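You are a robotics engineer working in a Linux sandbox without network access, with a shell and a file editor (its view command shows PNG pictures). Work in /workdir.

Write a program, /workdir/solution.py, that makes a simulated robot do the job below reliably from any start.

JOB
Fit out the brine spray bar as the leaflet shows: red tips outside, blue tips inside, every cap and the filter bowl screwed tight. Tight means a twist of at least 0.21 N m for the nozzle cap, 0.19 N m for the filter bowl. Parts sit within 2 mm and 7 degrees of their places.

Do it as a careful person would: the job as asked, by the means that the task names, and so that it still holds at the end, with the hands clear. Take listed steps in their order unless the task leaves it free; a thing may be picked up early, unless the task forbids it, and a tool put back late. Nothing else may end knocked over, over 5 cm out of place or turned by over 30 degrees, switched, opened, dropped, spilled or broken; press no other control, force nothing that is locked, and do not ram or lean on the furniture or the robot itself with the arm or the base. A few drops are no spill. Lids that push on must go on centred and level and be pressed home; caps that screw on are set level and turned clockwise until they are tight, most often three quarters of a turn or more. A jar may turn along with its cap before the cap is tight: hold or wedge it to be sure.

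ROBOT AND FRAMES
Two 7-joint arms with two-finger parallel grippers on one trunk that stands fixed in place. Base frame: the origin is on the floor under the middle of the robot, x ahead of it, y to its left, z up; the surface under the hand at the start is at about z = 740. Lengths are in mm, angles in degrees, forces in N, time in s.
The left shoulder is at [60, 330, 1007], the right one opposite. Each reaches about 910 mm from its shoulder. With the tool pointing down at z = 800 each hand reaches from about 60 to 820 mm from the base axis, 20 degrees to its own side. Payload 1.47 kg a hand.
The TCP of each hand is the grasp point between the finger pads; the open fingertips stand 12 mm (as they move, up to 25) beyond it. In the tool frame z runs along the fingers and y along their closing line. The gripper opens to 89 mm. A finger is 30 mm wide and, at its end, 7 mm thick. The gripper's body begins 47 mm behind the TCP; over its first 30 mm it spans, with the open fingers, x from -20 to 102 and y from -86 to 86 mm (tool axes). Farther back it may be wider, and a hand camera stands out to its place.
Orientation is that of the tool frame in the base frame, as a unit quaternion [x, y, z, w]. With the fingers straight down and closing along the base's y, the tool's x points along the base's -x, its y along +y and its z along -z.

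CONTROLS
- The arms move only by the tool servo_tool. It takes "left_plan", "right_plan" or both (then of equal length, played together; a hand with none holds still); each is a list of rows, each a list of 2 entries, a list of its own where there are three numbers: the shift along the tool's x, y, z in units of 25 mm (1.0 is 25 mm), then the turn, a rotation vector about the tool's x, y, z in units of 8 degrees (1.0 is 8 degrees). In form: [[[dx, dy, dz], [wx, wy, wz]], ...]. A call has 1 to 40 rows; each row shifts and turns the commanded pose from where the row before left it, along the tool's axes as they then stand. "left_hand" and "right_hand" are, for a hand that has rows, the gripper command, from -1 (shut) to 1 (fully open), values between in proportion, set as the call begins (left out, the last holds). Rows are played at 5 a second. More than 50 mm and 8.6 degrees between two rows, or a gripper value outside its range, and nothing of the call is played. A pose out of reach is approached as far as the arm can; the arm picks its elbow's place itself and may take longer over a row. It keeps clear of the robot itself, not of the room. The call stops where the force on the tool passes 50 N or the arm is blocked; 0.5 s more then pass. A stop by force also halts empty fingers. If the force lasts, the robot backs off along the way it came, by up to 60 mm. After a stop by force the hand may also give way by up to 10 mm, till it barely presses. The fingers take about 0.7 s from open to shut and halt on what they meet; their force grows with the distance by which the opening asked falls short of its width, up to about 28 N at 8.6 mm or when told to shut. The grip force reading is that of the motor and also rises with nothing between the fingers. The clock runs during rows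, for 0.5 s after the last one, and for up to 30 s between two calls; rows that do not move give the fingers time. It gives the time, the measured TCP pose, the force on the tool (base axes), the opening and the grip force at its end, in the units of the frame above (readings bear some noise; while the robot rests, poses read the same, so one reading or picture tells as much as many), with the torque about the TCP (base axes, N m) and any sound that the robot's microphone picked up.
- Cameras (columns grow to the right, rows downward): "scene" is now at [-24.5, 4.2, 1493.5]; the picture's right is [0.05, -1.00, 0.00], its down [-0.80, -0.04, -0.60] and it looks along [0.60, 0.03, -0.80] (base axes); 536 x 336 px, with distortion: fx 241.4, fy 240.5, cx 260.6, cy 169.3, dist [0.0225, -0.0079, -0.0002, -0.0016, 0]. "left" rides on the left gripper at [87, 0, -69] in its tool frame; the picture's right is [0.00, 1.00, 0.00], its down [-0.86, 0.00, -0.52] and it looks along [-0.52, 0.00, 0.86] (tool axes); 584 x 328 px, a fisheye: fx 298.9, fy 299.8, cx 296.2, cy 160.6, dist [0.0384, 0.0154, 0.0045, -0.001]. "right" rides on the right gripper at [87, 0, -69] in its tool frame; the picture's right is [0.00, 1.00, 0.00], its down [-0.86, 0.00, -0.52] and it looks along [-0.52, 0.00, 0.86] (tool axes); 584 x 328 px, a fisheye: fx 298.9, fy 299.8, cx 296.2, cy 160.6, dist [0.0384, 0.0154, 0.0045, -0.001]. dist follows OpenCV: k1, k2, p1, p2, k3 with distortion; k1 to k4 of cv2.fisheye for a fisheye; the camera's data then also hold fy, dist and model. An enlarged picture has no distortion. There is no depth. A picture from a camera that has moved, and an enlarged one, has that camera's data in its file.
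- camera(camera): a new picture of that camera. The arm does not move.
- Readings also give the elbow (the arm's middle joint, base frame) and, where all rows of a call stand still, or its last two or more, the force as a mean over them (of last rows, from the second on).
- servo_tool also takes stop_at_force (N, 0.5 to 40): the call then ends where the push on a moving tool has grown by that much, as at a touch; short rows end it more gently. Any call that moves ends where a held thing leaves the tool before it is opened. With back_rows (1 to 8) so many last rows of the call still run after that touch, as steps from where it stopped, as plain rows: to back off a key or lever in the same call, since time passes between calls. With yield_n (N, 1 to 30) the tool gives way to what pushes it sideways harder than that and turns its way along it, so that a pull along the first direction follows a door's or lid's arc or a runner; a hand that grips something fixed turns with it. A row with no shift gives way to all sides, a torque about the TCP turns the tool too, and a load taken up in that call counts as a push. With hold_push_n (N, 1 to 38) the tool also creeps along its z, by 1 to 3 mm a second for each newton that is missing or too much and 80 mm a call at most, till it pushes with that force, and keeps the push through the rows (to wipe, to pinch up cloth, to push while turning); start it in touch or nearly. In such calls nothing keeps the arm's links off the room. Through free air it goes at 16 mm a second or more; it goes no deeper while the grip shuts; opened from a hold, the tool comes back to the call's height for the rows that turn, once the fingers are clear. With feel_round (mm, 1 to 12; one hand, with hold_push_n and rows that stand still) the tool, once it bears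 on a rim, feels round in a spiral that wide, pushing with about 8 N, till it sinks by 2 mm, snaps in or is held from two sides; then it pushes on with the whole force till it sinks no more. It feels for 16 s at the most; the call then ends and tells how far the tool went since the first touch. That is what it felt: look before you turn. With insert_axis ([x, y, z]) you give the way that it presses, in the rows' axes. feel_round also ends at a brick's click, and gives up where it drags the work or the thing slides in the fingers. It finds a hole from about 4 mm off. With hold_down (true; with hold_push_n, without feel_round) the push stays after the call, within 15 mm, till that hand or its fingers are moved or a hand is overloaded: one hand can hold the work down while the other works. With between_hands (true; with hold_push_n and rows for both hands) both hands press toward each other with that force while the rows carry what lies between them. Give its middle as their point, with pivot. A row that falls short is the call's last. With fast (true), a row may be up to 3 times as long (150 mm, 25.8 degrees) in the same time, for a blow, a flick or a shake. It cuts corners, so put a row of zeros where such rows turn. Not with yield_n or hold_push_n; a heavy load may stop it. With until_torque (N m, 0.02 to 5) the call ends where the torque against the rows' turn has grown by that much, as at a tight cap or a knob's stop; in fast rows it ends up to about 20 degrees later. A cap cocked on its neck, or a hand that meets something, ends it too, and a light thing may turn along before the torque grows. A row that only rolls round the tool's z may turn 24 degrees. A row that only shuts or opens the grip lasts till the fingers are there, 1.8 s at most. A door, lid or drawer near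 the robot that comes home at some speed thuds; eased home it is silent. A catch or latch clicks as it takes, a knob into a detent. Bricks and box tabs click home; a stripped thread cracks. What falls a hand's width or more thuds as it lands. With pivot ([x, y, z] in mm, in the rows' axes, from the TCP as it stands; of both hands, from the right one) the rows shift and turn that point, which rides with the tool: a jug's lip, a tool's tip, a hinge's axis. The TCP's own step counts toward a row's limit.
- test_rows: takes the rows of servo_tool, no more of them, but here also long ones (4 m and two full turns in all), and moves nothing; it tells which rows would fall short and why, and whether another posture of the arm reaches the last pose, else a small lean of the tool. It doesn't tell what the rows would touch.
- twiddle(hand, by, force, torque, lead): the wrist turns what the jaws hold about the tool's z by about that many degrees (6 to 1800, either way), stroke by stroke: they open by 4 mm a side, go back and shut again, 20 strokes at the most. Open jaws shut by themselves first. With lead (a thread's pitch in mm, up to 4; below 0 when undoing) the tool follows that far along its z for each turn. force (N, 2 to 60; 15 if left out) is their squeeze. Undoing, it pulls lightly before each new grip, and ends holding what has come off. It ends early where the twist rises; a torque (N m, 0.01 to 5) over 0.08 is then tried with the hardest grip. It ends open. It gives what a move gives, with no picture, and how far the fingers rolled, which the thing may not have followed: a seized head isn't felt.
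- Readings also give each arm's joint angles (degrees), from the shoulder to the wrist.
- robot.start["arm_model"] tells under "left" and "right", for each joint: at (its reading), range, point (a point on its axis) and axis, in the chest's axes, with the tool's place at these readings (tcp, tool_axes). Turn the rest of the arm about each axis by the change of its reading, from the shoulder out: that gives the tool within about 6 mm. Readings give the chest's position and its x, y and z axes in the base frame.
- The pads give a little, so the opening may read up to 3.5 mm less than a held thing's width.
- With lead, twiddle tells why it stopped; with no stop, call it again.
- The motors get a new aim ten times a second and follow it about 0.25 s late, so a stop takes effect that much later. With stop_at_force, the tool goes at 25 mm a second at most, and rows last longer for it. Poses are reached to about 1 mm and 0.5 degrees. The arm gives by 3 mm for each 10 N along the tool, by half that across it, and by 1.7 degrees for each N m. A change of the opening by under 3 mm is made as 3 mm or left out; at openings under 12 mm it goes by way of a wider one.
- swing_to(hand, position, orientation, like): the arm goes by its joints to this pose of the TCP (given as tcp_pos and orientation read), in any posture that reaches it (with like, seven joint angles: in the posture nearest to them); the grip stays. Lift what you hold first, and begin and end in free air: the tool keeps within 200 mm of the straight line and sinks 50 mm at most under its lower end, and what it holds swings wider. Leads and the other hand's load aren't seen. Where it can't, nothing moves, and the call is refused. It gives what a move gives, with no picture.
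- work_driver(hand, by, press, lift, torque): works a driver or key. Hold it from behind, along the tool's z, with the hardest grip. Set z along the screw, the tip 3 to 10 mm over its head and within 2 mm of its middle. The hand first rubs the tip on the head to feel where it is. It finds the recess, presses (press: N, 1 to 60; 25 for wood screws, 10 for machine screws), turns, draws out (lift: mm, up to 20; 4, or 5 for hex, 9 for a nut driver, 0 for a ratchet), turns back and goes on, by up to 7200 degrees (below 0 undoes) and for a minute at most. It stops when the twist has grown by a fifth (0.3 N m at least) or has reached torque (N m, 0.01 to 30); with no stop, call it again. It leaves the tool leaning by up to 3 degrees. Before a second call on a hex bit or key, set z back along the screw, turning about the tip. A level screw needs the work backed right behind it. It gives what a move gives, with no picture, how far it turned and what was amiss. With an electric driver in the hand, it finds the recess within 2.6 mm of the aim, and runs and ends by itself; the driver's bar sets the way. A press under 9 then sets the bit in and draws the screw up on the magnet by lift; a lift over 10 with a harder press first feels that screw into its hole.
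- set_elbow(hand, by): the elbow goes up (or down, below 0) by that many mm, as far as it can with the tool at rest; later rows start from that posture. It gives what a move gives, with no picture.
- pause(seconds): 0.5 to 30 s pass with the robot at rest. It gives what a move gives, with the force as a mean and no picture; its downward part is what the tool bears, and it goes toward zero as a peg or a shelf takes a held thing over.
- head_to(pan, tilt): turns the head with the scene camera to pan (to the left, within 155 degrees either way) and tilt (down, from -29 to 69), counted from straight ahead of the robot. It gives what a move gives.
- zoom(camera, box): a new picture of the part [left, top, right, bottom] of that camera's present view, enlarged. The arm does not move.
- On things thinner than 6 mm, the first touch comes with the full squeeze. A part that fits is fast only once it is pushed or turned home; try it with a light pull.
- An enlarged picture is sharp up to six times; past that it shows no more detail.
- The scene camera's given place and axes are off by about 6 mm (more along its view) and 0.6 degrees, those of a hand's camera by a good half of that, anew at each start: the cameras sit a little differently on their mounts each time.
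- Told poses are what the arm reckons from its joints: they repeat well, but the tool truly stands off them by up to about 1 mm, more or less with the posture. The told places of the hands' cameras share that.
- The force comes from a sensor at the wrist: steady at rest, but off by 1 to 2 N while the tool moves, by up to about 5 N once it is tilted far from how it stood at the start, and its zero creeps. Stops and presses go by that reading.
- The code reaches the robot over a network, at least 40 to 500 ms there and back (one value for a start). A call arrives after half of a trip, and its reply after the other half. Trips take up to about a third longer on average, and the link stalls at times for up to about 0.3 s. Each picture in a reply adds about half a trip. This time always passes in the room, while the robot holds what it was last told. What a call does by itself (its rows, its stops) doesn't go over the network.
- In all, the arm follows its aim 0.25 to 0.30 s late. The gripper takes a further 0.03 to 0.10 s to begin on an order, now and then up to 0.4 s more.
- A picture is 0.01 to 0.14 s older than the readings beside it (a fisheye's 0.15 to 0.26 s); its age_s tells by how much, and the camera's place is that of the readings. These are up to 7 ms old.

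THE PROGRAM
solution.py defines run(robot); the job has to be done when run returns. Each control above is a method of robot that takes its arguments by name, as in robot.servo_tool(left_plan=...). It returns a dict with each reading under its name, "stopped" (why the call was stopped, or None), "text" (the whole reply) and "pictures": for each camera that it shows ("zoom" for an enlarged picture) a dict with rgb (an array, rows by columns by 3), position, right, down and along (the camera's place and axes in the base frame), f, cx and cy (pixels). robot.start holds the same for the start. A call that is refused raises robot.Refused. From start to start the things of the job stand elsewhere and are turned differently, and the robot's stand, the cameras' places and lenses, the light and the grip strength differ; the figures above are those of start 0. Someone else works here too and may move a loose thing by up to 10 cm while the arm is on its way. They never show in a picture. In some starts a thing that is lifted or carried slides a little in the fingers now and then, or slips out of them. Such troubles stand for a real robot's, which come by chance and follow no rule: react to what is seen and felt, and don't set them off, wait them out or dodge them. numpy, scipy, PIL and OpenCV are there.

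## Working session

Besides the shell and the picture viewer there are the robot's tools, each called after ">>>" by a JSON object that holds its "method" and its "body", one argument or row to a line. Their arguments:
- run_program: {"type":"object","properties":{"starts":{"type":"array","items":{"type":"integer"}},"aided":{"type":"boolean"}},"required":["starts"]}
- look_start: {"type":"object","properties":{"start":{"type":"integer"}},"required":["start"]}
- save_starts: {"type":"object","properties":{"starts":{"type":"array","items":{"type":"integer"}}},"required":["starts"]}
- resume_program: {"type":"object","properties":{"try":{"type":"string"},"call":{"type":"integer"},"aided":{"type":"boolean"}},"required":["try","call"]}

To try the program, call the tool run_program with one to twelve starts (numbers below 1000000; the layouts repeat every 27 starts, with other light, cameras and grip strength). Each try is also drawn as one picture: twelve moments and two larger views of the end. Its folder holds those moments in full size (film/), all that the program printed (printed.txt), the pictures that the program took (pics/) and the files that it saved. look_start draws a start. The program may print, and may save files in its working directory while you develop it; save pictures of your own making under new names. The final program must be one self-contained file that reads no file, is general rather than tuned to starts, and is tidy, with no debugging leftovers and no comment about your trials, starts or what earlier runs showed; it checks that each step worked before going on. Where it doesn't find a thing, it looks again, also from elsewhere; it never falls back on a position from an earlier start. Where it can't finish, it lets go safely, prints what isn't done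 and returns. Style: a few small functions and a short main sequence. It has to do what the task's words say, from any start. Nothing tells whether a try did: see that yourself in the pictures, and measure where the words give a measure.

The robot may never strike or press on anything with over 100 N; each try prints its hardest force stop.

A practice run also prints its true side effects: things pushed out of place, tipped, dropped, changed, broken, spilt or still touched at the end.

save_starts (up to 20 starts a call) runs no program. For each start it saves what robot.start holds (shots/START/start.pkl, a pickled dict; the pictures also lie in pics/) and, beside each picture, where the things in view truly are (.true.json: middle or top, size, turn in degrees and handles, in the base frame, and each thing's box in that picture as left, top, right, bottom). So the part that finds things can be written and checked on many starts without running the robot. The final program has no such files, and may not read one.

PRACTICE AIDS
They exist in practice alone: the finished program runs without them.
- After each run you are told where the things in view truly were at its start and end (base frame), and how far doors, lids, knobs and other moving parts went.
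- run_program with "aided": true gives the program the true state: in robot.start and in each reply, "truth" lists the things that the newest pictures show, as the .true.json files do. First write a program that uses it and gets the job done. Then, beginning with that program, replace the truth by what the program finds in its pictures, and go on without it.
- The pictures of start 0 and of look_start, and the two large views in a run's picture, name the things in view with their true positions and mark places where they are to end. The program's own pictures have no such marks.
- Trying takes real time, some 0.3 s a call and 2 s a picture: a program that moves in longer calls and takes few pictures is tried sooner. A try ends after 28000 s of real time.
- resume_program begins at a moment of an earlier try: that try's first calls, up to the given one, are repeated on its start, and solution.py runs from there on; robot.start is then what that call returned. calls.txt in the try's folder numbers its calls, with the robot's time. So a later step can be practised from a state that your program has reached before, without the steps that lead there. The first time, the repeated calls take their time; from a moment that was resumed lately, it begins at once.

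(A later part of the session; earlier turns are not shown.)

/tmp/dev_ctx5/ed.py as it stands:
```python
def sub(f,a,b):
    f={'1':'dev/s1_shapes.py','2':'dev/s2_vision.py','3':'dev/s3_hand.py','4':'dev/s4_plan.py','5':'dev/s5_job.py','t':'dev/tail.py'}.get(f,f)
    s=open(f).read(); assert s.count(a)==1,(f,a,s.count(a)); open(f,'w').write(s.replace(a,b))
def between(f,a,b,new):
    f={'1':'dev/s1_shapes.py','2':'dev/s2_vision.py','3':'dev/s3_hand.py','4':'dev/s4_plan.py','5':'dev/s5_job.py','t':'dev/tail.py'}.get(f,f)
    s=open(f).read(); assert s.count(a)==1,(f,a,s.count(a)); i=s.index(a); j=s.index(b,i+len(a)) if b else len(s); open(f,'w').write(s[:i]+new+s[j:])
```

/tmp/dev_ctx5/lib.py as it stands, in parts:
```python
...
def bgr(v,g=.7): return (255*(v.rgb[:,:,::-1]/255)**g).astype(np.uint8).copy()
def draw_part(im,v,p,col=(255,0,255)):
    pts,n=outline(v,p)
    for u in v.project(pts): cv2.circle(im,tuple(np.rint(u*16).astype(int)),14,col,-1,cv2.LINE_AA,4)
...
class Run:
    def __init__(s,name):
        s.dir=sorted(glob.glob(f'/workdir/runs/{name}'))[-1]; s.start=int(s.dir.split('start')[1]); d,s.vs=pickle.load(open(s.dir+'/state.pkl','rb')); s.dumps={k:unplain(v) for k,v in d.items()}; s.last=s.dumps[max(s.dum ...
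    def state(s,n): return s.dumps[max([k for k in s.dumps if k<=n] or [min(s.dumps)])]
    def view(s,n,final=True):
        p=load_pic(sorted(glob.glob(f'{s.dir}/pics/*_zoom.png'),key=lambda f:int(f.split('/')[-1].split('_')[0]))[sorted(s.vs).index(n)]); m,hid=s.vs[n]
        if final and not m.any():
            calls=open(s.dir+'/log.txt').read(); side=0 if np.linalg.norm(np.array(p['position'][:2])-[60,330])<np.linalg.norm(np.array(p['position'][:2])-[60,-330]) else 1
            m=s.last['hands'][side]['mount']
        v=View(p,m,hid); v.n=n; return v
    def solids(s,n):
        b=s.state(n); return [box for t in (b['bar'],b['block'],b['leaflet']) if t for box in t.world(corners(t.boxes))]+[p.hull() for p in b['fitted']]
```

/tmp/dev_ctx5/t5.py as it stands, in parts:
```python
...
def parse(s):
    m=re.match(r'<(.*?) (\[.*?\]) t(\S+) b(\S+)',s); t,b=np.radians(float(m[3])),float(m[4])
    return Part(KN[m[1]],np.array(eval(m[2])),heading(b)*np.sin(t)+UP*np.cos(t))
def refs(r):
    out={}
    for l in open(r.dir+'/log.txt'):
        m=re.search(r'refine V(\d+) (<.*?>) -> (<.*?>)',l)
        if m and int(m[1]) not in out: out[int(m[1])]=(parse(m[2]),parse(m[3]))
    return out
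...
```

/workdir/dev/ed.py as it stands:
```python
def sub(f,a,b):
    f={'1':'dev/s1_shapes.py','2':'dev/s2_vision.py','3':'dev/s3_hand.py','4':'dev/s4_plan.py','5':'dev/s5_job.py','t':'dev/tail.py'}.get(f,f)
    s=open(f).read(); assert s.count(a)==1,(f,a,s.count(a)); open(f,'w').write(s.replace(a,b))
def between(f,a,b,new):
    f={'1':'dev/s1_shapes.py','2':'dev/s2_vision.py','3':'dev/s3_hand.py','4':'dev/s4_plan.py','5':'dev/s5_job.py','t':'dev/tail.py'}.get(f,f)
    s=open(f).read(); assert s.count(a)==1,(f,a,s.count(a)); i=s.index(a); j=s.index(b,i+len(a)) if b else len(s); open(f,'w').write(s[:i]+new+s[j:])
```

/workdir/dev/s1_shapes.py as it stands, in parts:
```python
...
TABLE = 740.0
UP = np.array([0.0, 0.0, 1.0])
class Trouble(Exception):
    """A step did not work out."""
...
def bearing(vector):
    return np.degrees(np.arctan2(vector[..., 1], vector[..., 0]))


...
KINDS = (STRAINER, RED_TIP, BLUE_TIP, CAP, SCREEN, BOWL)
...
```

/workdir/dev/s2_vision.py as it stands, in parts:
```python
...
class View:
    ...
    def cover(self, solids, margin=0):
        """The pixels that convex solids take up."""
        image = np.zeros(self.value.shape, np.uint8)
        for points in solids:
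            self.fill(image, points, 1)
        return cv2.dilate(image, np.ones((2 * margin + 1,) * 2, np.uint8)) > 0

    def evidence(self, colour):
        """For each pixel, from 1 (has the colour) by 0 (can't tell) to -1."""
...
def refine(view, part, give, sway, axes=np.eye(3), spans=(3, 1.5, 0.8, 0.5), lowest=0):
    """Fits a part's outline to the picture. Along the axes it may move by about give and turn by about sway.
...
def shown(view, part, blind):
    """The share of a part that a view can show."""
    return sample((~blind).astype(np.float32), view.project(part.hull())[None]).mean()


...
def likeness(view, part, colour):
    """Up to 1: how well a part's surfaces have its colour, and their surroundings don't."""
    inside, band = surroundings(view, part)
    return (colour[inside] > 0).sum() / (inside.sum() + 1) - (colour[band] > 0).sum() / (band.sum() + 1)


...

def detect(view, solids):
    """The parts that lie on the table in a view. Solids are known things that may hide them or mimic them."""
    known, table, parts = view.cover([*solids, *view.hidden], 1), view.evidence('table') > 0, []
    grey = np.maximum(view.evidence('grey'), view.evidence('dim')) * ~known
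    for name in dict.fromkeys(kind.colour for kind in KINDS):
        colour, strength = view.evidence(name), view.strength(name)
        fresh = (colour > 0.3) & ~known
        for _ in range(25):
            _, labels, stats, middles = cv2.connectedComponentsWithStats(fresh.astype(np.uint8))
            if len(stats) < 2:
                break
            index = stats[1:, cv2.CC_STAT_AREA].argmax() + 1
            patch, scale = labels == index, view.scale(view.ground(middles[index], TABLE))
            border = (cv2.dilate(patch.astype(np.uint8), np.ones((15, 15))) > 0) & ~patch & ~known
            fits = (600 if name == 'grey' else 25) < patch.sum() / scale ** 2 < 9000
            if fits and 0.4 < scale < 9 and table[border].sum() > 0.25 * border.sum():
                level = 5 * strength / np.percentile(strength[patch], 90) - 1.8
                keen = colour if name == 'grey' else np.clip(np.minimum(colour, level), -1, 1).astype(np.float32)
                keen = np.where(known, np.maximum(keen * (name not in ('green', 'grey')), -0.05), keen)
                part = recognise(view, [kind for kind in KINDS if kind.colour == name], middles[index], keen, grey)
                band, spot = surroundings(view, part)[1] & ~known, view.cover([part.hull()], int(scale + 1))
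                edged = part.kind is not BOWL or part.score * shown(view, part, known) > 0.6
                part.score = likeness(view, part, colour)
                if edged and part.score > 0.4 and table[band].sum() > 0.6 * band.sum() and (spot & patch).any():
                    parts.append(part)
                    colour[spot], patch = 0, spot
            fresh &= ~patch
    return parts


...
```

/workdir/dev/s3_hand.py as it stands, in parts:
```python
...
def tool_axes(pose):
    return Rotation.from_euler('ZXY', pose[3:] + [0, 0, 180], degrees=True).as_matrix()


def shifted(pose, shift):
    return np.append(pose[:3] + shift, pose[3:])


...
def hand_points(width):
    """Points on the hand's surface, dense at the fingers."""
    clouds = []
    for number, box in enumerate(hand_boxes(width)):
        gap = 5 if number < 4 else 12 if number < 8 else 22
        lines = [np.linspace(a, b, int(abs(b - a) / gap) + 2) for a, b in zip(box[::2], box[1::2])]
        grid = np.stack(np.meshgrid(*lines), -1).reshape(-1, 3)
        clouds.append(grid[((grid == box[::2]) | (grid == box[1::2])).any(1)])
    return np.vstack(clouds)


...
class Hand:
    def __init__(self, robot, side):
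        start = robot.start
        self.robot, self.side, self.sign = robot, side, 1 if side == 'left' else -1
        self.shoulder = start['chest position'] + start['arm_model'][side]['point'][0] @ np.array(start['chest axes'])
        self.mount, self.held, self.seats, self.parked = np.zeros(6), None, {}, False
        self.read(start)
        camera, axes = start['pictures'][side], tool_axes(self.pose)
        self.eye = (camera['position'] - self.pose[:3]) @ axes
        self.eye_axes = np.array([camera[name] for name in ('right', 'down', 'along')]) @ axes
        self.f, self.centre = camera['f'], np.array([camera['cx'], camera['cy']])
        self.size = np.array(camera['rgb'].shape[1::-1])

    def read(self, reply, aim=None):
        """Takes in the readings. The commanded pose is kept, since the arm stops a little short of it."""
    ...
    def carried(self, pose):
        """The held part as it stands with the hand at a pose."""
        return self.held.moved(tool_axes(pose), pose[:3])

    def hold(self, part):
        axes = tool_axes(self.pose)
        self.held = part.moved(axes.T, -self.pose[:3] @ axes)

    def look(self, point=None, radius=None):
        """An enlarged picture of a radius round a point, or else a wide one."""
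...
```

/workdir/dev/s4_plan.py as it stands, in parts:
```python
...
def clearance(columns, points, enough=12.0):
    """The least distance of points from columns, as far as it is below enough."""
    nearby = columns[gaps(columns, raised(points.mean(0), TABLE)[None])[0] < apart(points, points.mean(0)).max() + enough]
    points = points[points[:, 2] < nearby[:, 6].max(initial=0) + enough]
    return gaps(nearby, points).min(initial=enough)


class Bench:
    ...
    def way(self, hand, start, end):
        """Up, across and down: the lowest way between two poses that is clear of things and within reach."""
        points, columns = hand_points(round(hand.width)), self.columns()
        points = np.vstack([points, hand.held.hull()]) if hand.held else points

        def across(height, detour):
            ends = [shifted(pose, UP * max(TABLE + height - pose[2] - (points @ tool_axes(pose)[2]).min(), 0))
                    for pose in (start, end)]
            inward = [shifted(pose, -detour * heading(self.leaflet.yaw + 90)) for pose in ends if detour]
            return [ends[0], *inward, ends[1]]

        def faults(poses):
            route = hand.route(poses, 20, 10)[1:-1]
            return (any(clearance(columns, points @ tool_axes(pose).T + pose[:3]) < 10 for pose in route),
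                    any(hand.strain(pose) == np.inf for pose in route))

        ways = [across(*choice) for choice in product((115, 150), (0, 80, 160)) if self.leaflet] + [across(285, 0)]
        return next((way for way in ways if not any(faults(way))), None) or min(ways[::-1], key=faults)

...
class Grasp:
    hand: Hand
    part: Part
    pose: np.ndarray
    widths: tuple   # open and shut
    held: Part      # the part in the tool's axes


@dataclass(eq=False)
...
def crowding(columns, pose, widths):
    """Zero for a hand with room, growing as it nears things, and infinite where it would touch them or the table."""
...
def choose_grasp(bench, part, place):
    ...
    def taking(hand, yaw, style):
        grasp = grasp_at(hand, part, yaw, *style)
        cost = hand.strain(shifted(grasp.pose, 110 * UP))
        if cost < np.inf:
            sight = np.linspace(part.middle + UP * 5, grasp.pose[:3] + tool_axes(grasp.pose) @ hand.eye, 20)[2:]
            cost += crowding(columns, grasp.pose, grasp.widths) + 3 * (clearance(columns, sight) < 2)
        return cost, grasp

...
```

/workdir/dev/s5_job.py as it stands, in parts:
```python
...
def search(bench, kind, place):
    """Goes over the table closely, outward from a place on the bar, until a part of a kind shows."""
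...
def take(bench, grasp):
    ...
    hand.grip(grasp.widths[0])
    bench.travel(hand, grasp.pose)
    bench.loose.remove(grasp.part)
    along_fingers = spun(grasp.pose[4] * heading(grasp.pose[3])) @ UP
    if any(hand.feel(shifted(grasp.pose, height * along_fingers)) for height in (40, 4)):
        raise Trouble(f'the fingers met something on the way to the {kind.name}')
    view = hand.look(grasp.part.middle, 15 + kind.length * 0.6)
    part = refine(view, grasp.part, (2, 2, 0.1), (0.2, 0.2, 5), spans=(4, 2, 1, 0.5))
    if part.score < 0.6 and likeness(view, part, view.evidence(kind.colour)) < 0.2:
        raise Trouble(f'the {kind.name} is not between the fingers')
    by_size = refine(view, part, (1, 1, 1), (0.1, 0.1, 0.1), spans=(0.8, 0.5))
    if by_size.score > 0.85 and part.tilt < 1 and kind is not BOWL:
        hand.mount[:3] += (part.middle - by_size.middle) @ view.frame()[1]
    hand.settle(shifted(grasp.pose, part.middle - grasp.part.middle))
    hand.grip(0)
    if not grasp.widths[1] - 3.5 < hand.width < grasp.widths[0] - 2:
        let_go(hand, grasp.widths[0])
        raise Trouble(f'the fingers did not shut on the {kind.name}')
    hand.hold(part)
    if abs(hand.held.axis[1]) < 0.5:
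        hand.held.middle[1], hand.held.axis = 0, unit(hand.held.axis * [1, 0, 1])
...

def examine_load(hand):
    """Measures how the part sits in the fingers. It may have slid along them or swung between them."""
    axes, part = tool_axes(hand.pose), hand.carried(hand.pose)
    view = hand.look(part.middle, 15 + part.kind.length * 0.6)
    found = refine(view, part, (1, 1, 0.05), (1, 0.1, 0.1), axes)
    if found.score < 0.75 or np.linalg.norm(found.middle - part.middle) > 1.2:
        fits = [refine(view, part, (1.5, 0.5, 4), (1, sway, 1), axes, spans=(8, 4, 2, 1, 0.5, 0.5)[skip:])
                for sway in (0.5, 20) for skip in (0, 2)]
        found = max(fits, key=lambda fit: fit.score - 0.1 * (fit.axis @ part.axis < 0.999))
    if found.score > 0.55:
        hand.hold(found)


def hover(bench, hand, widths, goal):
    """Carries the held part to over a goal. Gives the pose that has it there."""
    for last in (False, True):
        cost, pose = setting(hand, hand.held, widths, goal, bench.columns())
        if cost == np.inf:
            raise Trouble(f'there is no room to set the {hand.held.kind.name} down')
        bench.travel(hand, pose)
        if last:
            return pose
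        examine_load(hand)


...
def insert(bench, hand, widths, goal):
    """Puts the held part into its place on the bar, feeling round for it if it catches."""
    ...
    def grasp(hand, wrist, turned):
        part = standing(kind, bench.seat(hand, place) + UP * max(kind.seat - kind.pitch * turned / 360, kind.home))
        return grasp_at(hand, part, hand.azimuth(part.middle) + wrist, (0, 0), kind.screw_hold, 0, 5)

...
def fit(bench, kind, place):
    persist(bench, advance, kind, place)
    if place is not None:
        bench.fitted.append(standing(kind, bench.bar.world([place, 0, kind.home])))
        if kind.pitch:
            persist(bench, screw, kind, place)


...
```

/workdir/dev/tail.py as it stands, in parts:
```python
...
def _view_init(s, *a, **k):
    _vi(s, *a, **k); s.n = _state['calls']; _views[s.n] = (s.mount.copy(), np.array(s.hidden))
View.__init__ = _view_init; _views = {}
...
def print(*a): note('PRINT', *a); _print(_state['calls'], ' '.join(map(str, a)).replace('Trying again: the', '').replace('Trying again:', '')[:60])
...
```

View /workdir/v/a.png

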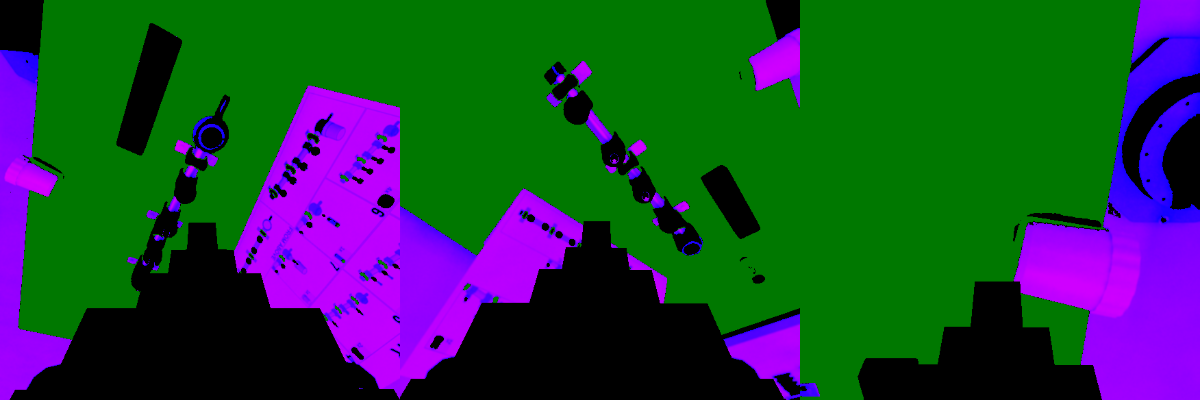

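```bash
cd /workdir; W=190 dev/lg 025_start13 190 236 "place_fixture|elbow|detect|take_stock" | head -22; echo; W=190 dev/lg 025_start16 484 494 "place_fixture|elbow|detect|take_stock"; W=215 dev/lg 025_start16 725 815 "place_fixture|elbow|detect|take_stock|choose|look_at"
```

```text
 192 308 <look_at -> <strainer [617.13, 281.75, 754.0] t0.0 b0 s0.71> 
 193 308 choose_grasp <strainer [617.13, 281.75, 754.0] t0.0 b0 s0.71> 255 -> (G[left [617.1 281.7 785.1 180. 0. 0. ] rel185 (27, 15) held[0. 0. 31.1]], Goal[[550.2 -34.6] 255 0.0]) (1.9s)
 193 308 > take G[left [617.1 281.7 785.1 180. 0. 0. ] rel185 (27, 15) held[0. 0. 31.1]]
 194 312 grip 27 -> None w27.3 gf0.0 
 199 319 refine V199 <strainer [617.13, 281.75, 754.0] t0.0 b0 s0.71> -> <strainer [620.58, 283.9, 753.99] t0.0 b25 s0.14> 
 199 319 likeness -> 0.59 
 199 319 refine V199 <strainer [620.58, 283.9, 753.99] t0.0 b25 s0.14> -> <strainer [620.63, 283.83, 753.89] t0.0 b24 s0.15> 
 203 323 settle [620.6 283.9 785.1 180. 0. 0. ] -> None at [620.4 285.1 785.1 180.2 0. 0. ] w27.3 F[0.0, -0.3, -0.2] Tz0.01 q[19.6, 44.8, -8.1] e1223 
 204 324 grip 0 -> None w0.0 gf20.3 
 206 327 ! take Trouble('the fingers did not shut on the strainer')
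 206 327 PRINT Trying again: the fingers did not shut on the strainer.
 224 362 choose_grasp <strainer [378.9, 72.98, 754.0] t0.0 b166 s0.59> 255 -> (G[left [378.9 73. 785.1 240. 0. 0. ] rel279 (27, 15) held[0. 0. 31.1]], Goal[[550.2 -34.6] 255 0.0]) 
 225 364 > look_at left [378.9 73. 785.1 240. 0. 0. ] <strainer [378.9, 72.98, 754.0] t0.0 b166 s0.59>
 227 368 <look_at -> <strainer [380.19, 75.92, 754.0] t0.0 b-109 s0.97> 
 228 368 choose_grasp <strainer [380.19, 75.92, 754.0] t0.0 b-109 s0.97> 255 -> (G[left [380.2 75.9 785.1 240. 0. 0. ] rel278 (27, 15) held[0. -0. 31.1]], Goal[[550.2 -34.6] 255 0.0]) 
 228 368 > take G[left [380.2 75.9 785.1 240. 0. 0. ] rel278 (27, 15) held[0. -0. 31.1]]
 229 371 grip 27 -> None w27.3 gf0.0 
 234 378 refine V234 <strainer [380.19, 75.92, 754.0] t0.0 b-109 s0.97> -> <strainer [380.19, 75.92, 754.0] t0.0 b-109 s0.00> 
 234 378 likeness -> 0.00 
 234 378 ! take Trouble('the strainer is not between the fingers')
 234 378 PRINT Trying again: the strainer is not between the fingers.

 485 936 settle [839.1 -148. 769.8 189.7 0. 30. ] -> None at [839. -148.5 770.2 189.6 -0.4 30.2] w42.8 F[0.5, 0.6, -0.4] Tz-0.03 q[-1.6, 23.9, 5.7] e1084 
 486 938 grip 0 -> None w32.0 gf22.9 
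 488 942 > insert right (43, 31) Goal[[699.4 -35.4] 255 0.0]
 490 946 stopped: in row 6 (right hand): the held thing left the tool; the commanded 
 490 946 ! insert Trouble('the cap slipped out of the fingers')
 490 946 PRINT The cap left the fingers early; looking whether it fell into its place.
 491 946 refine V491 <cap [699.42, -35.44, 819.0] t0.0 b0 s0.00> -> <cap [699.42, -35.44, 819.0] t0.0 b0 s0.00> 
 493 950 refine V493 <cap [699.42, -35.44, 819.0] t0.0 b0 s0.00> -> <cap [699.42, -35.44, 819.0] t0.0 b0 s0.00> 
 493 950 refine V493 <cap [699.42, -35.44, 819.0] t0.0 b0 s0.00> -> <cap [699.42, -35.44, 819.0] t0.0 b0 s0.00> 
 493 950 ! inspect Trouble('the cap does not sit in its place')
 493 950 PRINT Trying again: the cap does not sit in its place.
 725 1431 settle [695.5 218.9 855.4 190. 0.1 0.4] -> None at [695.6 218.4 854.8 190.1 0.3 0.3] w24.5 F[-0.2, -0.8, 0.2] Tz-0.01 q[-1.0, 61.3, 20.5] e1196 
 726 1433 stopped: in row 5 (left hand): the force on the tool changed by as much as w 
 726 1433 feel [695.5 218.9 840.4 190. 0.1 0.4] -> True at [695.6 218.5 853.6 190.1 0.2 0.2] w24.5 F[-0.1, -0.6, 0.5] Tz-0.01 q[-1.0, 61.2, 20.5] e1196 
 727 1436 ROUND the left tool went since the first touch: [-1.6, 0.6, -11.3] stopped in row 2 (left hand): it sank and bears again, or is held from two sides; the commanded pose is now the measured one [694.3, 219.1
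 730 1439 refine V730 <filter screen [701.15, 220.38, 822.0] t0.0 b0 s0.00> -> <filter screen [701.04, 220.43, 822.3] t0.5 b56 s0.97> 
 730 1439 inspect left filter screen 0 52 -> None 
 730 1439 > fit filter bowl 0
 736 1447 > take G[left [722.5 419.6 766.3 189.7 0. 0. ] rel182 (65, 53) held[-0. -0. -7.8]]
 737 1450 grip 65 -> None w64.9 gf0.1 
 742 1460 refine V742 <filter bowl [722.48, 419.56, 774.01] t0.1 b153 s0.60> -> <filter bowl [722.49, 419.98, 774.02] t0.0 b155 s0.91> 
 742 1460 refine V742 <filter bowl [722.49, 419.98, 774.02] t0.0 b155 s0.91> -> <filter bowl [722.59, 420.02, 774.59] t0.0 b151 s0.92> 
 746 1464 settle [722.5 420. 766.3 189.7 0. 0. ] -> None at [722.5 420.2 767.1 189.6 0.4 -0.4] w64.9 F[-0.3, -0.7, 0.6] Tz-0.01 q[2.5, 56.7, 0.4] e1140 
 747 1466 grip 0 -> None w53.7 gf23.2 
 749 1470 > insert left (65, 53) Goal[[701.1 220.4] 0 0.0]
 752 1474 refine V752 <filter bowl [701.48, 220.04, 923.82] t0.0 b-116 s0.91> -> <filter bowl [701.35, 219.57, 923.82] t0.2 b109 s0.41> 
 752 1474 refine V752 <filter bowl [701.48, 220.04, 923.82] t0.0 b-116 s0.91> -> <filter bowl [700.09, 219.79, 930.04] t0.0 b56 s0.86> 
 752 1474 refine V752 <filter bowl [701.48, 220.04, 923.82] t0.0 b-116 s0.91> -> <filter bowl [700.82, 219.8, 925.12] t0.2 b98 s0.46> 
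 752 1474 refine V752 <filter bowl [701.48, 220.04, 923.82] t0.0 b-116 s0.91> -> <filter bowl [700.9, 220.13, 928.52] t5.8 b6 s0.88> 
 752 1474 refine V752 <filter bowl [701.48, 220.04, 923.82] t0.0 b-116 s0.91> -> <filter bowl [701.23, 220.1, 926.59] t7.1 b8 s0.78> 
 752 1474 examine_load -> None <filter bowl [-1.84, 0.0, -13.93] t179.6 b-171 s0.86>[-0.007, -0.001, -1.0] 
 754 1479 stopped: in row 9 (left hand): the force on the tool changed by as much as w 
 754 1479 feel [702.9 220.7 833.1 190. -0.1 -0.4] -> True at [701.5 220.6 835.4 190. -0.2 -0.7] w53.7 F[-2.6, -0.9, -2.6] Tz-0.01 q[0.3, 61.7, 19.4] e1182 
 758 1484 refine V758 <filter bowl [701.87, 220.68, 891.24] t0.1 b166 s0.86> -> <filter bowl [700.46, 220.61, 891.25] t0.1 b-170 s0.83> 
 758 1484 refine V758 <filter bowl [701.87, 220.68, 891.24] t0.1 b166 s0.86> -> <filter bowl [704.11, 221.27, 880.14] t0.4 b-106 s0.84> 
 758 1484 refine V758 <filter bowl [701.87, 220.68, 891.24] t0.1 b166 s0.86> -> <filter bowl [701.36, 220.62, 892.65] t0.1 b145 s0.86> 
 758 1484 refine V758 <filter bowl [701.87, 220.68, 891.24] t0.1 b166 s0.86> -> <filter bowl [701.75, 220.86, 891.45] t4.0 b5 s1.00> 
 758 1484 refine V758 <filter bowl [701.87, 220.68, 891.24] t0.1 b166 s0.86> -> <filter bowl [701.74, 220.86, 891.44] t4.0 b5 s0.95> 
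 758 1484 examine_load -> None <filter bowl [-1.93, -0.19, -14.14] t176.4 b5 s1.00>[0.063, 0.005, -0.998] 
 760 1490 stopped: in row 10 (left hand): the force on the tool changed by as much as 
 760 1490 feel [704. 220.6 833. 190. 0.3 3.6] -> True at [704.9 220.6 839.9 190. 0.4 3.8] w53.7 F[0.1, -0.4, -0.1] Tz-0.01 q[-0.5, 54.5, 20.2] e1196 
 764 1495 refine V764 <filter bowl [701.24, 220.6, 891.98] t0.2 b142 s1.00> -> <filter bowl [702.27, 220.85, 892.05] t0.2 b150 s0.90> 
 764 1495 examine_load -> None <filter bowl [-0.87, -0.26, -14.14] t176.4 b5 s0.90>[0.063, 0.006, -0.998] 
 766 1500 stopped: in row 10 (left hand): the force on the tool changed by as much as 
 766 1500 feel [702.9 220.4 832.9 190. 0.3 3.6] -> True at [702.4 220.4 837.3 190. 0.4 3.8] w54.1 F[-0.5, -0.8, -0.1] Tz0.0 q[-0.6, 53.8, 20.3] e1197 
 767 1502 ! insert Trouble('the filter bowl does not go into its place')
 767 1502 PRINT Trying again: the filter bowl does not go into its place.
 767 1502 > put_away left
 771 1523 stopped: in row 18 (left hand): the force on the tool changed by as much as 
 796 1579 > take G[left [503.1 -38.6 766.3 269.7 0. 0. ] rel309 (65, 53) held[-0. -0. -7.8]]
 797 1582 grip 65 -> None w64.3 gf0.1 
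 802 1591 refine V802 <filter bowl [503.06, -38.66, 774.02] t0.1 b-94 s0.93> -> <filter bowl [503.14, -38.0, 774.02] t0.1 b-76 s0.91> 
 802 1591 refine V802 <filter bowl [503.14, -38.0, 774.02] t0.1 b-76 s0.91> -> <filter bowl [503.12, -37.99, 774.35] t0.1 b-74 s0.92> 
 806 1596 settle [503.1 -38. 766.3 269.7 0. 0. ] -> None at [503. -37.6 766.7 269.7 0.2 0.2] w64.3 F[0.2, -0.7, 0.8] Tz-0.02 q[2.3, 42.0, 128.0] e1215 
 807 1598 grip 0 -> None w53.7 gf23.0 
 809 1602 > insert left (65, 53) Goal[[701.1 220.4] 0 0.0]
 812 1606 refine V812 <filter bowl [701.09, 220.2, 924.42] t0.1 b-146 s0.91> -> <filter bowl [700.58, 219.92, 924.42] t0.2 b-13 s0.86> 
 812 1606 examine_load -> None <filter bowl [-0.65, -0.51, -7.42] t179.6 b58 s0.86>[0.003, 0.005, -1.0] 
 814 1611 feel [701.7 221.1 839.6 270. 0.3 0.2] -> False at [701.5 221.5 839.1 270.2 0. 0.2] w53.7 F[0.4, -0.5, 0.4] Tz-0.02 q[7.4, 61.0, 95.9] e1185 
```

```bash
cd /workdir; rm -f v/a.png; cat > /tmp/a.py <<'EOF'
import sys,re; sys.path.insert(0,'dev')
from t5 import *
r=Run('025_start16'); ims=[]
for n,s in ((752,'<filter bowl [701.48, 220.04, 923.82] t0.0 b-116 s0.91>'),(758,'<filter bowl [701.75, 220.86, 891.45] t4.0 b5 s1.00>'),(812,'<filter bowl [700.58, 219.92, 924.42] t0.2 b-13 s0.86>')):
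    v=r.view(n); im=bgr(v,1); draw_part(im,v,parse(s)); ims.append(cv2.resize(im,(480,480)))
cv2.imwrite('v/a.png',np.hstack(ims))
EOF
python3 /tmp/a.py
```

```text
(no output)
```

View /workdir/v/a.png

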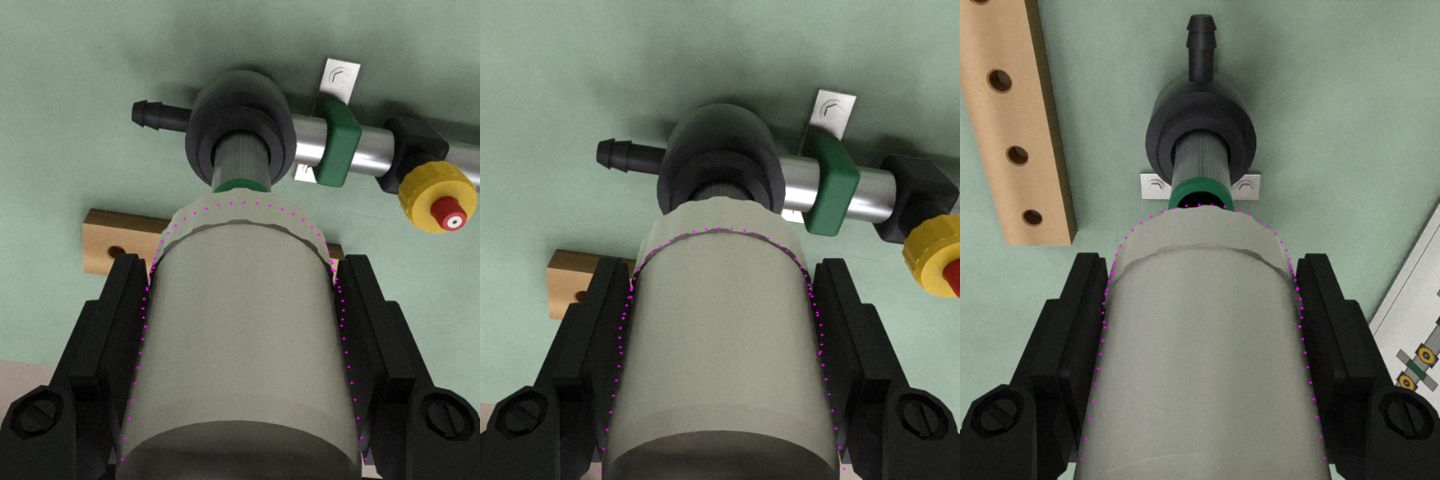

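```bash
cd /workdir; cat > /tmp/e.py <<'EOF'
import sys; sys.path.insert(0,'dev')
from ed import *
between('5', "        fits = [refine(view, part, (1.5, 0.5, 4)", "    if found.score > 0.55:", '''        fits = [refine(view, replace(part, middle=part.middle - slid * UP), (2, 0.5, 3), (1, sway, 1), axes, (span, 2, 1, 0.5, 0.5))
                for slid in (0, 4, 8, 12) for sway, span in ((0.5, 3), (20, 6))]
        colour = view.evidence(part.kind.colour)
        found = max(fits, key=lambda fit: fit.score + 2 * likeness(view, fit, colour) - 0.1 * (fit.axis @ part.axis < 0.999))
''')
between('2', "def detect(", "        for _ in range(25):", '''def beyond(table):
    """The pixels outside the outline of the table's."""
    image, points = np.ones(table.shape, np.uint8), cv2.findNonZero(cv2.erode(table.astype(np.uint8), np.ones((7, 7))))
    return image > 0 if points is None else cv2.fillConvexPoly(image, cv2.convexHull(points), 0) > 0


def detect(view, solids):
    """The parts that lie on the table in a view. Solids are known things that may hide them or mimic them."""
    covered, table, parts = view.cover([*solids, *view.hidden], 1), view.evidence('table') > 0, []
    known = covered | beyond(table)
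    grey = np.maximum(view.evidence('grey'), view.evidence('dim')) * ~known
    for name in dict.fromkeys(kind.colour for kind in KINDS):
        colour, strength = view.evidence(name) * (covered | ~known | (name != 'grey')), view.strength(name)
        fresh = (colour > 0.3) & ~known
''')
sub('2', "part.score * shown(view, part, known) > 0.6", "part.score * shown(view, part, covered) > 0.6")
sub('3', "gap = 5 if number < 4 else 12 if number < 8 else 22", "gap = 5 if number < 4 else 10 if box[5] > -50 else 18")
EOF
python3 /tmp/e.py; cat > dev/t11.py <<'EOF'
# examine_load on the views where the first fit failed
import sys,re; sys.path.insert(0,'dev')
from t5 import *
for name in sorted(sum([glob.glob('/workdir/runs/'+a) for a in sys.argv[1:]],[])):
    r=Run(name.split('/')[-1]); L=open(r.dir+'/log.txt').read().split('\n')
    for i,l in enumerate(L):
        if 'examine_load' in l and 'refine' in L[i-2]:
            n=int(l.split()[0]); first=[x for x in L if f'refine V{n} ' in x][0]; part=parse(re.search(r'(<.*?>)',first)[1]); v=r.view(n)
            side=0 if np.linalg.norm(v.mount-r.state(n)['hands'][0]['mount'])<np.linalg.norm(v.mount-r.state(n)['hands'][1]['mount']) else 1
            H=r.state(n)['hands'][side]; axes=v.told[1]@H['eye_axes']
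            fits = [refine(v, replace(part, middle=part.middle - slid * UP), (2, 0.5, 3), (1, sway, 1), axes, (span, 2, 1, 0.5, 0.5)) for slid in (0, 4, 8, 12) for sway, span in ((0.5, 3), (20, 6))]
            colour = v.evidence(part.kind.colour); key=lambda fit: fit.score + 2 * likeness(v, fit, colour) - 0.1 * (fit.axis @ part.axis < 0.999); f=max(fits,key=key)
            old=max((parse(m[1])for m in [re.search(r'-> (<.*?>)',x) for x in L[i-4:i]]),key=lambda p:0)
            print(name[-11:],n,part.kind.name,'new',((f.middle-part.middle)@axes).round(1),f't{np.degrees(np.arccos(min(1,f.axis@part.axis))):.1f} s{f.score:.2f} l{likeness(v,f,colour):.2f}','| old',l.split('None')[1][:70].replace(part.kind.name,''))
EOF
python3 dev/t11.py '025_*' '021_*' 2>&1 | cut -c1-170; cat > /tmp/a.py <<'EOF'
import sys,re; sys.path.insert(0,'dev')
from lib import *
r=Run('025_start14')
for n in (662,667,706): print([(p.kind.name,p.middle.round(),round(p.tilt),round(bearing(p.axis)),round(p.score,2)) for p in detect(r.view(n),r.solids(n))])
print(len(hand_points(27)))
EOF
python3 /tmp/a.py
```

```text
/021_start0 194 strainer new [-1.1 -0.1  1. ] t4.1 s0.93 l0.87 | old  < [-14.14, 0.71, 30.74] t175.9 b-37 s0.96>[0.058, -0.043, -0.
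/021_start0 678 filter bowl new [-3.3 -0.  -0.1] t1.4 s1.00 l0.88 | old  < [-11.45, 0.1, 10.45] t115.5 b-0 s0.98>[0.902, -0.0, -0.4
/021_start1 658 filter bowl new [-0.5 -0.1 -1.7] t0.1 s0.72 l0.05 | old  < [7.47, -0.02, 1.22] t56.4 b-180 s0.79>[-0.833, -0.0, 0.5
/021_start1 726 filter screen new [ 1.   0.8 -1.6] t1.6 s0.92 l0.44 | old  < [-4.87, 0.16, 19.85] t178.5 b-1 s0.94>[0.026, -0.001, 
/021_start2 444 cap new [-2.1  0.5  2.8] t1.8 s0.92 l0.95 | old  < [-7.37, -0.32, 21.56] t167.8 b0 s0.94>[0.211, 0.001, -0.977] 
/021_start3 575 cap new [-1.8  0.9 -2.2] t0.2 s0.88 l0.92 | old  < [-1.13, 0.1, 17.46] t179.9 b19 s0.86>[0.002, 0.001, -1.0] 
/021_start3 638 cap new [-1.8  0.7  0.2] t0.2 s0.67 l0.77 | old  < [-0.73, -0.15, 19.53] t179.8 b8 s0.74>[0.004, 0.001, -1.0] 
/021_start3 702 filter bowl new [0.9 0.1 5.2] t0.5 s0.73 l0.14 | old  < [8.12, -0.16, 18.63] t140.7 b180 s0.75>[-0.633, 0.001, -
/021_start3 734 filter screen new [-0.2 -0.3  0.1] t1.2 s0.93 l0.67 | old  < [-6.27, -0.19, 21.54] t178.7 b17 s0.97>[0.021, 0.006, 
/021_start5 606 cap new [-1.7 -0.4  2.6] t1.7 s0.96 l0.83 | old  < [0.4, -0.05, 21.43] t179.7 b170 s0.98>[-0.005, 0.001, -1.0] 
/021_start7 316 blue tip new [-0.5 -1.2 -0.1] t0.7 s0.80 l0.38 | old  < [-10.16, -0.37, 22.56] t179.7 b-41 s0.98>[0.004, -0.004, -1
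025_start13 721 filter bowl new [-0.5  0.   0.2] t1.1 s0.90 l0.83 | old  < [-9.01, -0.27, 10.01] t115.8 b0 s0.94>[0.9, 0.003, -0.43
025_start14 247 red tip new [-0.2 -0.5 -0.4] t0.8 s0.99 l0.68 | old  < [-0.59, -0.15, 22.23] t179.8 b-34 s1.00>[0.003, -0.002, -1.0
025_start16 655 filter bowl new [2.1 0.4 1. ] t0.8 s0.86 l0.57 | old  < [22.01, -0.17, 6.67] t85.7 b180 s0.86>[-0.997, 0.006, 0.
025_start16 686 filter bowl new [1.6 0.4 4.4] t0.5 s0.83 l0.41 | old  < [8.27, 0.28, 19.01] t143.1 b-180 s0.81>[-0.6, -0.003, -0
025_start16 752 filter bowl new [-1.3 -0.1  9.4] t0.1 s0.78 l0.62 | old  < [-1.84, 0.0, -13.93] t179.6 b-171 s0.86>[-0.007, -0.001,
025_start16 758 filter bowl new [-1.9  0.  -1.7] t0.1 s0.95 l0.61 | old  < [-1.93, -0.19, -14.14] t176.4 b5 s1.00>[0.063, 0.005, -0
025_start19 862 filter screen new [-1.   0.4 -0.3] t0.8 s0.84 l0.44 | old  < [-0.54, 0.05, 20.65] t178.9 b-11 s0.87>[0.02, -0.004, 
025_start19 893 filter bowl new [-1.9  0.3  4. ] t0.6 s0.79 l0.88 | old  < [-0.36, -0.01, -7.04] t179.8 b174 s0.70>[-0.003, 0.0, -1
/025_start4 596 cap new [-3.2  1.2  0.5] t1.6 s0.93 l0.83 | old  < [9.16, -0.31, 19.2] t158.3 b179 s1.00>[-0.37, 0.004, -0.929] 
[]
[('filter screen', array([576., 258., 770.]), 0, -79, np.float64(0.45))]
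[('filter bowl', array([ 407., -134.,  765.]), 94, -13, np.float64(0.57))]
1650
```

```bash
cd /workdir; W=200 dev/lg 025_start19 886 906 "elbow"; grep -h -A4 "examine_load.*bowl.*t179" runs/025_start{4,6,9,12,13}/log.txt | grep -E "exam|feel .*True|ROUND" | sed 's/  */ /g' | cut -c1-130; rm -f v/a.png; cat > /tmp/a.py <<'EOF'
import sys,re; sys.path.insert(0,'dev')
from t5 import *
ims=[]
for name,n in (('025_start19',893),('021_start3',702),('025_start16',686)):
    r=Run(name); L=open(r.dir+'/log.txt').read().split('\n'); first=[x for x in L if f'refine V{n} ' in x][0]; part=parse(re.search(r'(<.*?>)',first)[1]); v=r.view(n); im=bgr(v,1); draw_part(im,v,part); ims.append(cv2.resize(im,(480,480)))
cv2.imwrite('v/a.png',np.hstack(ims))
EOF
python3 /tmp/a.py
```

```text
 887 1727 settle [420.7 -31. 766.3 9.9 0. 0. ] -> None at [420.2 -30.8 767. 10. -0.1 -0.1] w65.3 F[0.4, 0.5, -0.2] Tz-0.01 q[-31.4, 40.0, -103.3] e1233 
 888 1729 grip 0 -> None w53.5 gf25.9 
 890 1732 > insert left (65, 53) Goal[[500.3 169.9] 0 0.0]
 893 1736 refine V893 <filter bowl [501.14, 170.01, 924.12] t0.2 b69 s0.94> -> <filter bowl [501.18, 170.07, 924.12] t0.2 b65 s0.74> 
 893 1736 refine V893 <filter bowl [501.14, 170.01, 924.12] t0.2 b69 s0.94> -> <filter bowl [501.18, 170.04, 924.14] t0.2 b73 s0.70> 
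 893 1736 refine V893 <filter bowl [501.14, 170.01, 924.12] t0.2 b69 s0.94> -> <filter bowl [501.18, 170.04, 924.16] t0.2 b73 s0.70> 
 893 1736 refine V893 <filter bowl [501.14, 170.01, 924.12] t0.2 b69 s0.94> -> <filter bowl [501.11, 169.99, 924.08] t0.2 b-167 s0.68> 
 893 1736 refine V893 <filter bowl [501.14, 170.01, 924.12] t0.2 b69 s0.94> -> <filter bowl [501.1, 169.98, 924.03] t0.3 b-158 s0.68> 
 893 1736 examine_load -> None <filter bowl [-0.36, -0.01, -7.04] t179.8 b174 s0.70>[-0.003, 0.0, -1.0] 
 895 1740 feel [500. 169.7 840. 40. 0. -0.2] -> False at [500.3 169.4 839.2 39.7 0. 0. ] w53.5 F[0.2, 0.5, -0.4] Tz0.0 q[-11.2, 43.2, -112.0] e1283 
 899 1744 settle [500. 169.7 836. 40. 0. -0.2] -> None at [499.8 169.7 836. 39.8 -0.1 0. ] w53.5 F[0.1, 0.4, -0.2] Tz-0.01 q[-11.6, 42.7, -111.7] e1283 
 900 1746 stopped: in row 8 (left hand): the force on the tool changed by as much as w 
 900 1746 feel [500. 169.7 825.5 40. 0. -0.2] -> True at [500. 169.9 827. 39.8 -0.1 0. ] w53.5 F[0.3, 0.7, 0.2] Tz0.0 q[-12.8, 41.4, -110.9] e1280 
 903 1749 refine V903 <filter bowl [500.29, 169.92, 834.5] t0.0 b0 s0.00> -> <filter bowl [500.14, 169.85, 834.82] t1.4 b51 s0.85> 
 903 1749 inspect left filter bowl 0 60.50 -> None 
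 903 1749 > screw filter bowl 0
 723 1440 examine_load -> None <filter bowl [0.37, -0.1, -8.21] t179.7 b20 s0.93>[0.004, 0.002, -1.0] 
 719 1337 examine_load -> None <filter bowl [-0.38, 0.01, -6.82] t179.9 b9 s0.75>[0.002, 0.0, -1.0] 
 740 1332 examine_load -> None <filter bowl [-0.6, -0.35, -7.21] t179.7 b131 s0.93>[-0.003, 0.003, -1.0] 
 721 1368 examine_load -> None <filter bowl [-0.55, -0.11, -7.61] t179.9 b84 s0.93>[0.0, 0.001, -1.0] 
 728 1380 feel [ 685.9 -374.7 824.9 160. 0.1 0. ] -> True at [ 686.4 -374.8 826.5 160.1 0.1 0. ] w54.0 F[-0.2, -0.3, 1.1] Tz0.0 q[
 787 1394 examine_load -> None <filter bowl [-0.73, -0.42, -7.82] t179.8 b104 s0.96>[-0.001, 0.003, -1.0] 
 794 1404 feel [550.5 219. 824.7 170. 0.2 -0. ] -> True at [550.9 219.6 827.8 170.1 -0.1 -0.1] w53.9 F[-0.9, -0.6, -0.1] Tz0.01 q[
```

View /workdir/v/a.png

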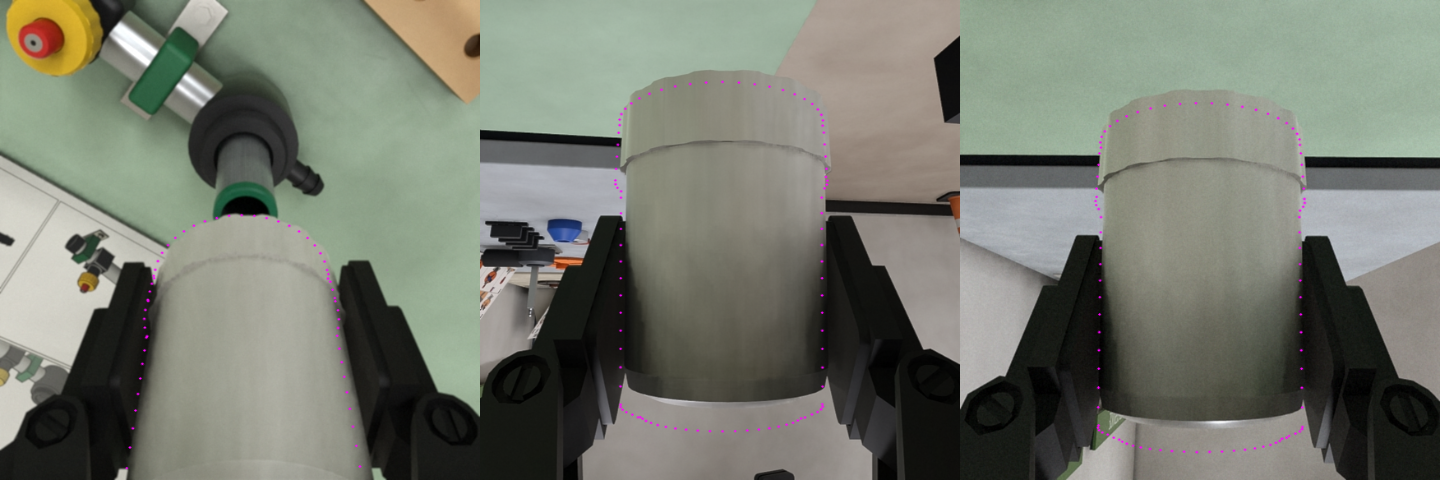

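```bash
cd /workdir; cat > /tmp/e.py <<'EOF'
import sys; sys.path.insert(0,'dev')
from ed import *
between('5', "def examine_load(", "def hover(", '''def examine_load(hand):
    """Measures how the part sits in the fingers. It may have slid along them or swung between them."""
    def merit(fit):
        change = np.linalg.norm(fit.middle - part.middle) / 25 + 0.1 * (fit.axis @ part.axis < 0.999)
        return fit.score + 2 * likeness(view, fit, view.evidence(fit.kind.colour)) - change

    axes, part = tool_axes(hand.pose), hand.carried(hand.pose)
    view = hand.look(part.middle, 15 + part.kind.length * 0.6)
    found = refine(view, part, (1, 1, 0.05), (1, 0.1, 0.1), axes)
    if found.score < 0.75 or np.linalg.norm(found.middle - part.middle) > 1.2:
        guesses = [replace(part, middle=part.middle - slid * UP) for slid in (0, 4, 8, 12)]
        found = max((refine(view, guess, (1.5, 0.5, 3), (1, sway, 1), axes, (span, 2, 1, 0.5, 0.5))
                     for guess in guesses for sway, span in ((0.5, 3), (20, 6))), key=merit)
    if found.score > 0.55:
        hand.hold(found)


''')
sub('4', "    held: Part      # the part in the tool's axes\n", "    held: Part      # the part in the tool's axes\n    blind: bool = False\n")
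sub('4', "            cost += crowding(columns, grasp.pose, grasp.widths) + 3 * (clearance(columns, sight) < 2)\n",
"""            grasp.blind = clearance(columns, sight) < 2
            cost += crowding(columns, grasp.pose, grasp.widths) + 7 * grasp.blind
""")
between('5', "    if part.score < 0.6 and likeness(", "    by_size = ", '''    if part.score < 0.6 and likeness(view, part, view.evidence(kind.colour)) < 0.2:
        if not grasp.blind:
            raise Trouble(f'the {kind.name} is not between the fingers')
        part = grasp.part
''')
sub('4', '''        def across(height, detour):
            ends = [shifted(pose, UP * max(TABLE + height - pose[2] - (points @ tool_axes(pose)[2]).min(), 0))
                    for pose in (start, end)]
''', '''        def above(pose, height):
            now = pose[2] + (points @ tool_axes(pose)[2]).min() - TABLE
            return shifted(pose, UP * max(height - now, (115 - now) * (now > 46), 0))

        def across(height, detour):
            ends = [above(start, height), above(end, height)]
''')
sub('4', "        ways = [across(*choice) for choice in product((115, 150), (0, 80, 160)) if self.leaflet] + [across(285, 0)]\n",
"""        choices = [(40, 0)] * bool(hand.held) + list(product((115, 150), (0, 80, 160)))
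        ways = [across(*choice) for choice in choices if self.leaflet] + [across(285, 0)]
""")
sub('t', "_views[s.n] = (s.mount.copy(), np.array(s.hidden))", "_views[s.n] = (s.mount.copy(), np.array(s.hidden), s.told[0])")
sub('dev/lib.py', "m,hid=s.vs[n]\n", "m,hid,*pos=s.vs[n]\n        if pos: p['position']=pos[0]\n")
EOF
python3 /tmp/e.py; python3 dev/t4.py '025_*' 2>&1 | cut -c1-250; sed -n '/def way/,/def make_way/p' dev/s4_plan.py
```

```text
12 0 3s ['MISS red spray tip [285.0, -654.0]', 'MISS tip strainer [511.0, -413.0]', 'MISS blue spray tip [473.0, -304.0]', 'MISS tip strainer [477.0, -355.0]', 'MISS blue spray tip [428.0, -719.0]', 'MISS tip strainer [825.0, -167.0]', 'MISS red spra
13 0 3s ['MISS tip strainer [732.0, 249.0]', 'MISS red spray tip [487.0, -72.0]', 'MISS tip strainer [375.0, 321.0]', 'MISS blue spray tip [544.0, -203.0]', 'MISS tip strainer [391.0, -70.0]', 'MISS blue spray tip [372.0, -29.0]', 'MISS tip strainer 
14 0 3s ['MISS tip strainer [635.0, 241.0]', 'MISS red spray tip [683.0, -368.0]', 'MISS blue spray tip [452.0, -79.0]', 'MISS tip strainer [514.0, 194.0]', 'MISS blue spray tip [612.0, -49.0]', 'MISS tip strainer [445.0, -212.0]', 'MISS red spray ti
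16 0 3s ['MISS tip strainer [690.0, 461.0]', 'MISS red spray tip [743.0, 262.0]', 'MISS tip strainer [749.0, 107.0]', 'MISS blue spray tip [628.0, -92.0]', 'MISS tip strainer [475.0, 55.0]', 'MISS blue spray tip [625.0, -298.0]', 'MISS tip strainer [
19 0 3s ['MISS tip strainer [459.0, 66.0]', 'MISS red spray tip [579.0, -38.0]', 'MISS tip strainer [380.0, 35.0]', 'MISS blue spray tip [578.0, -83.0]', 'MISS tip strainer [503.0, 247.0]', 'MISS blue spray tip [538.0, 64.0]', 'MISS tip strainer [432
4 0 3s ['MISS tip strainer [395.0, 24.0]', 'MISS red spray tip [276.0, -282.0]', 'MISS tip strainer [423.0, 139.0]', 'MISS blue spray tip [412.0, -85.0]', 'MISS tip strainer [352.0, 152.0]', 'MISS blue spray tip [419.0, -121.0]', 'MISS tip strainer [
6 0 3s ['MISS tip strainer [750.0, 178.0]', 'MISS red spray tip [708.0, -311.0]', 'MISS tip strainer [655.0, 5.0]', 'MISS blue spray tip [596.0, -30.0]', 'MISS tip strainer [640.0, 413.0]', 'MISS tip strainer [652.0, -139.0]', 'MISS red spray tip [57
9 0 3s ['MISS tip strainer [514.0, 6.0]', 'MISS red spray tip [730.0, -356.0]', 'MISS tip strainer [447.0, 80.0]', 'MISS blue spray tip [440.0, -237.0]', 'MISS tip strainer [719.0, 247.0]', 'MISS blue spray tip [750.0, -165.0]', 'MISS tip strainer [4
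    def way(self, hand, start, end):
        """Up, across and down: the lowest way between two poses that is clear of things and within reach."""
        points, columns = hand_points(round(hand.width)), self.columns()
        points = np.vstack([points, hand.held.hull()]) if hand.held else points

        def above(pose, height):
            now = pose[2] + (points @ tool_axes(pose)[2]).min() - TABLE
            return shifted(pose, UP * max(height - now, (115 - now) * (now > 46), 0))

        def across(height, detour):
            ends = [above(start, height), above(end, height)]
            inward = [shifted(pose, -detour * heading(self.leaflet.yaw + 90)) for pose in ends if detour]
            return [ends[0], *inward, ends[1]]

        def faults(poses):
            route = hand.route(poses, 20, 10)[1:-1]
            return (any(clearance(columns, points @ tool_axes(pose).T + pose[:3]) < 10 for pose in route),
                    any(hand.strain(pose) == np.inf for pose in route))

        choices = [(40, 0)] * bool(hand.held) + list(product((115, 150), (0, 80, 160)))
        ways = [across(*choice) for choice in choices if self.leaflet] + [across(285, 0)]
        return next((way for way in ways if not any(faults(way))), None) or min(ways[::-1], key=faults)

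    def make_way(self, hand):
```

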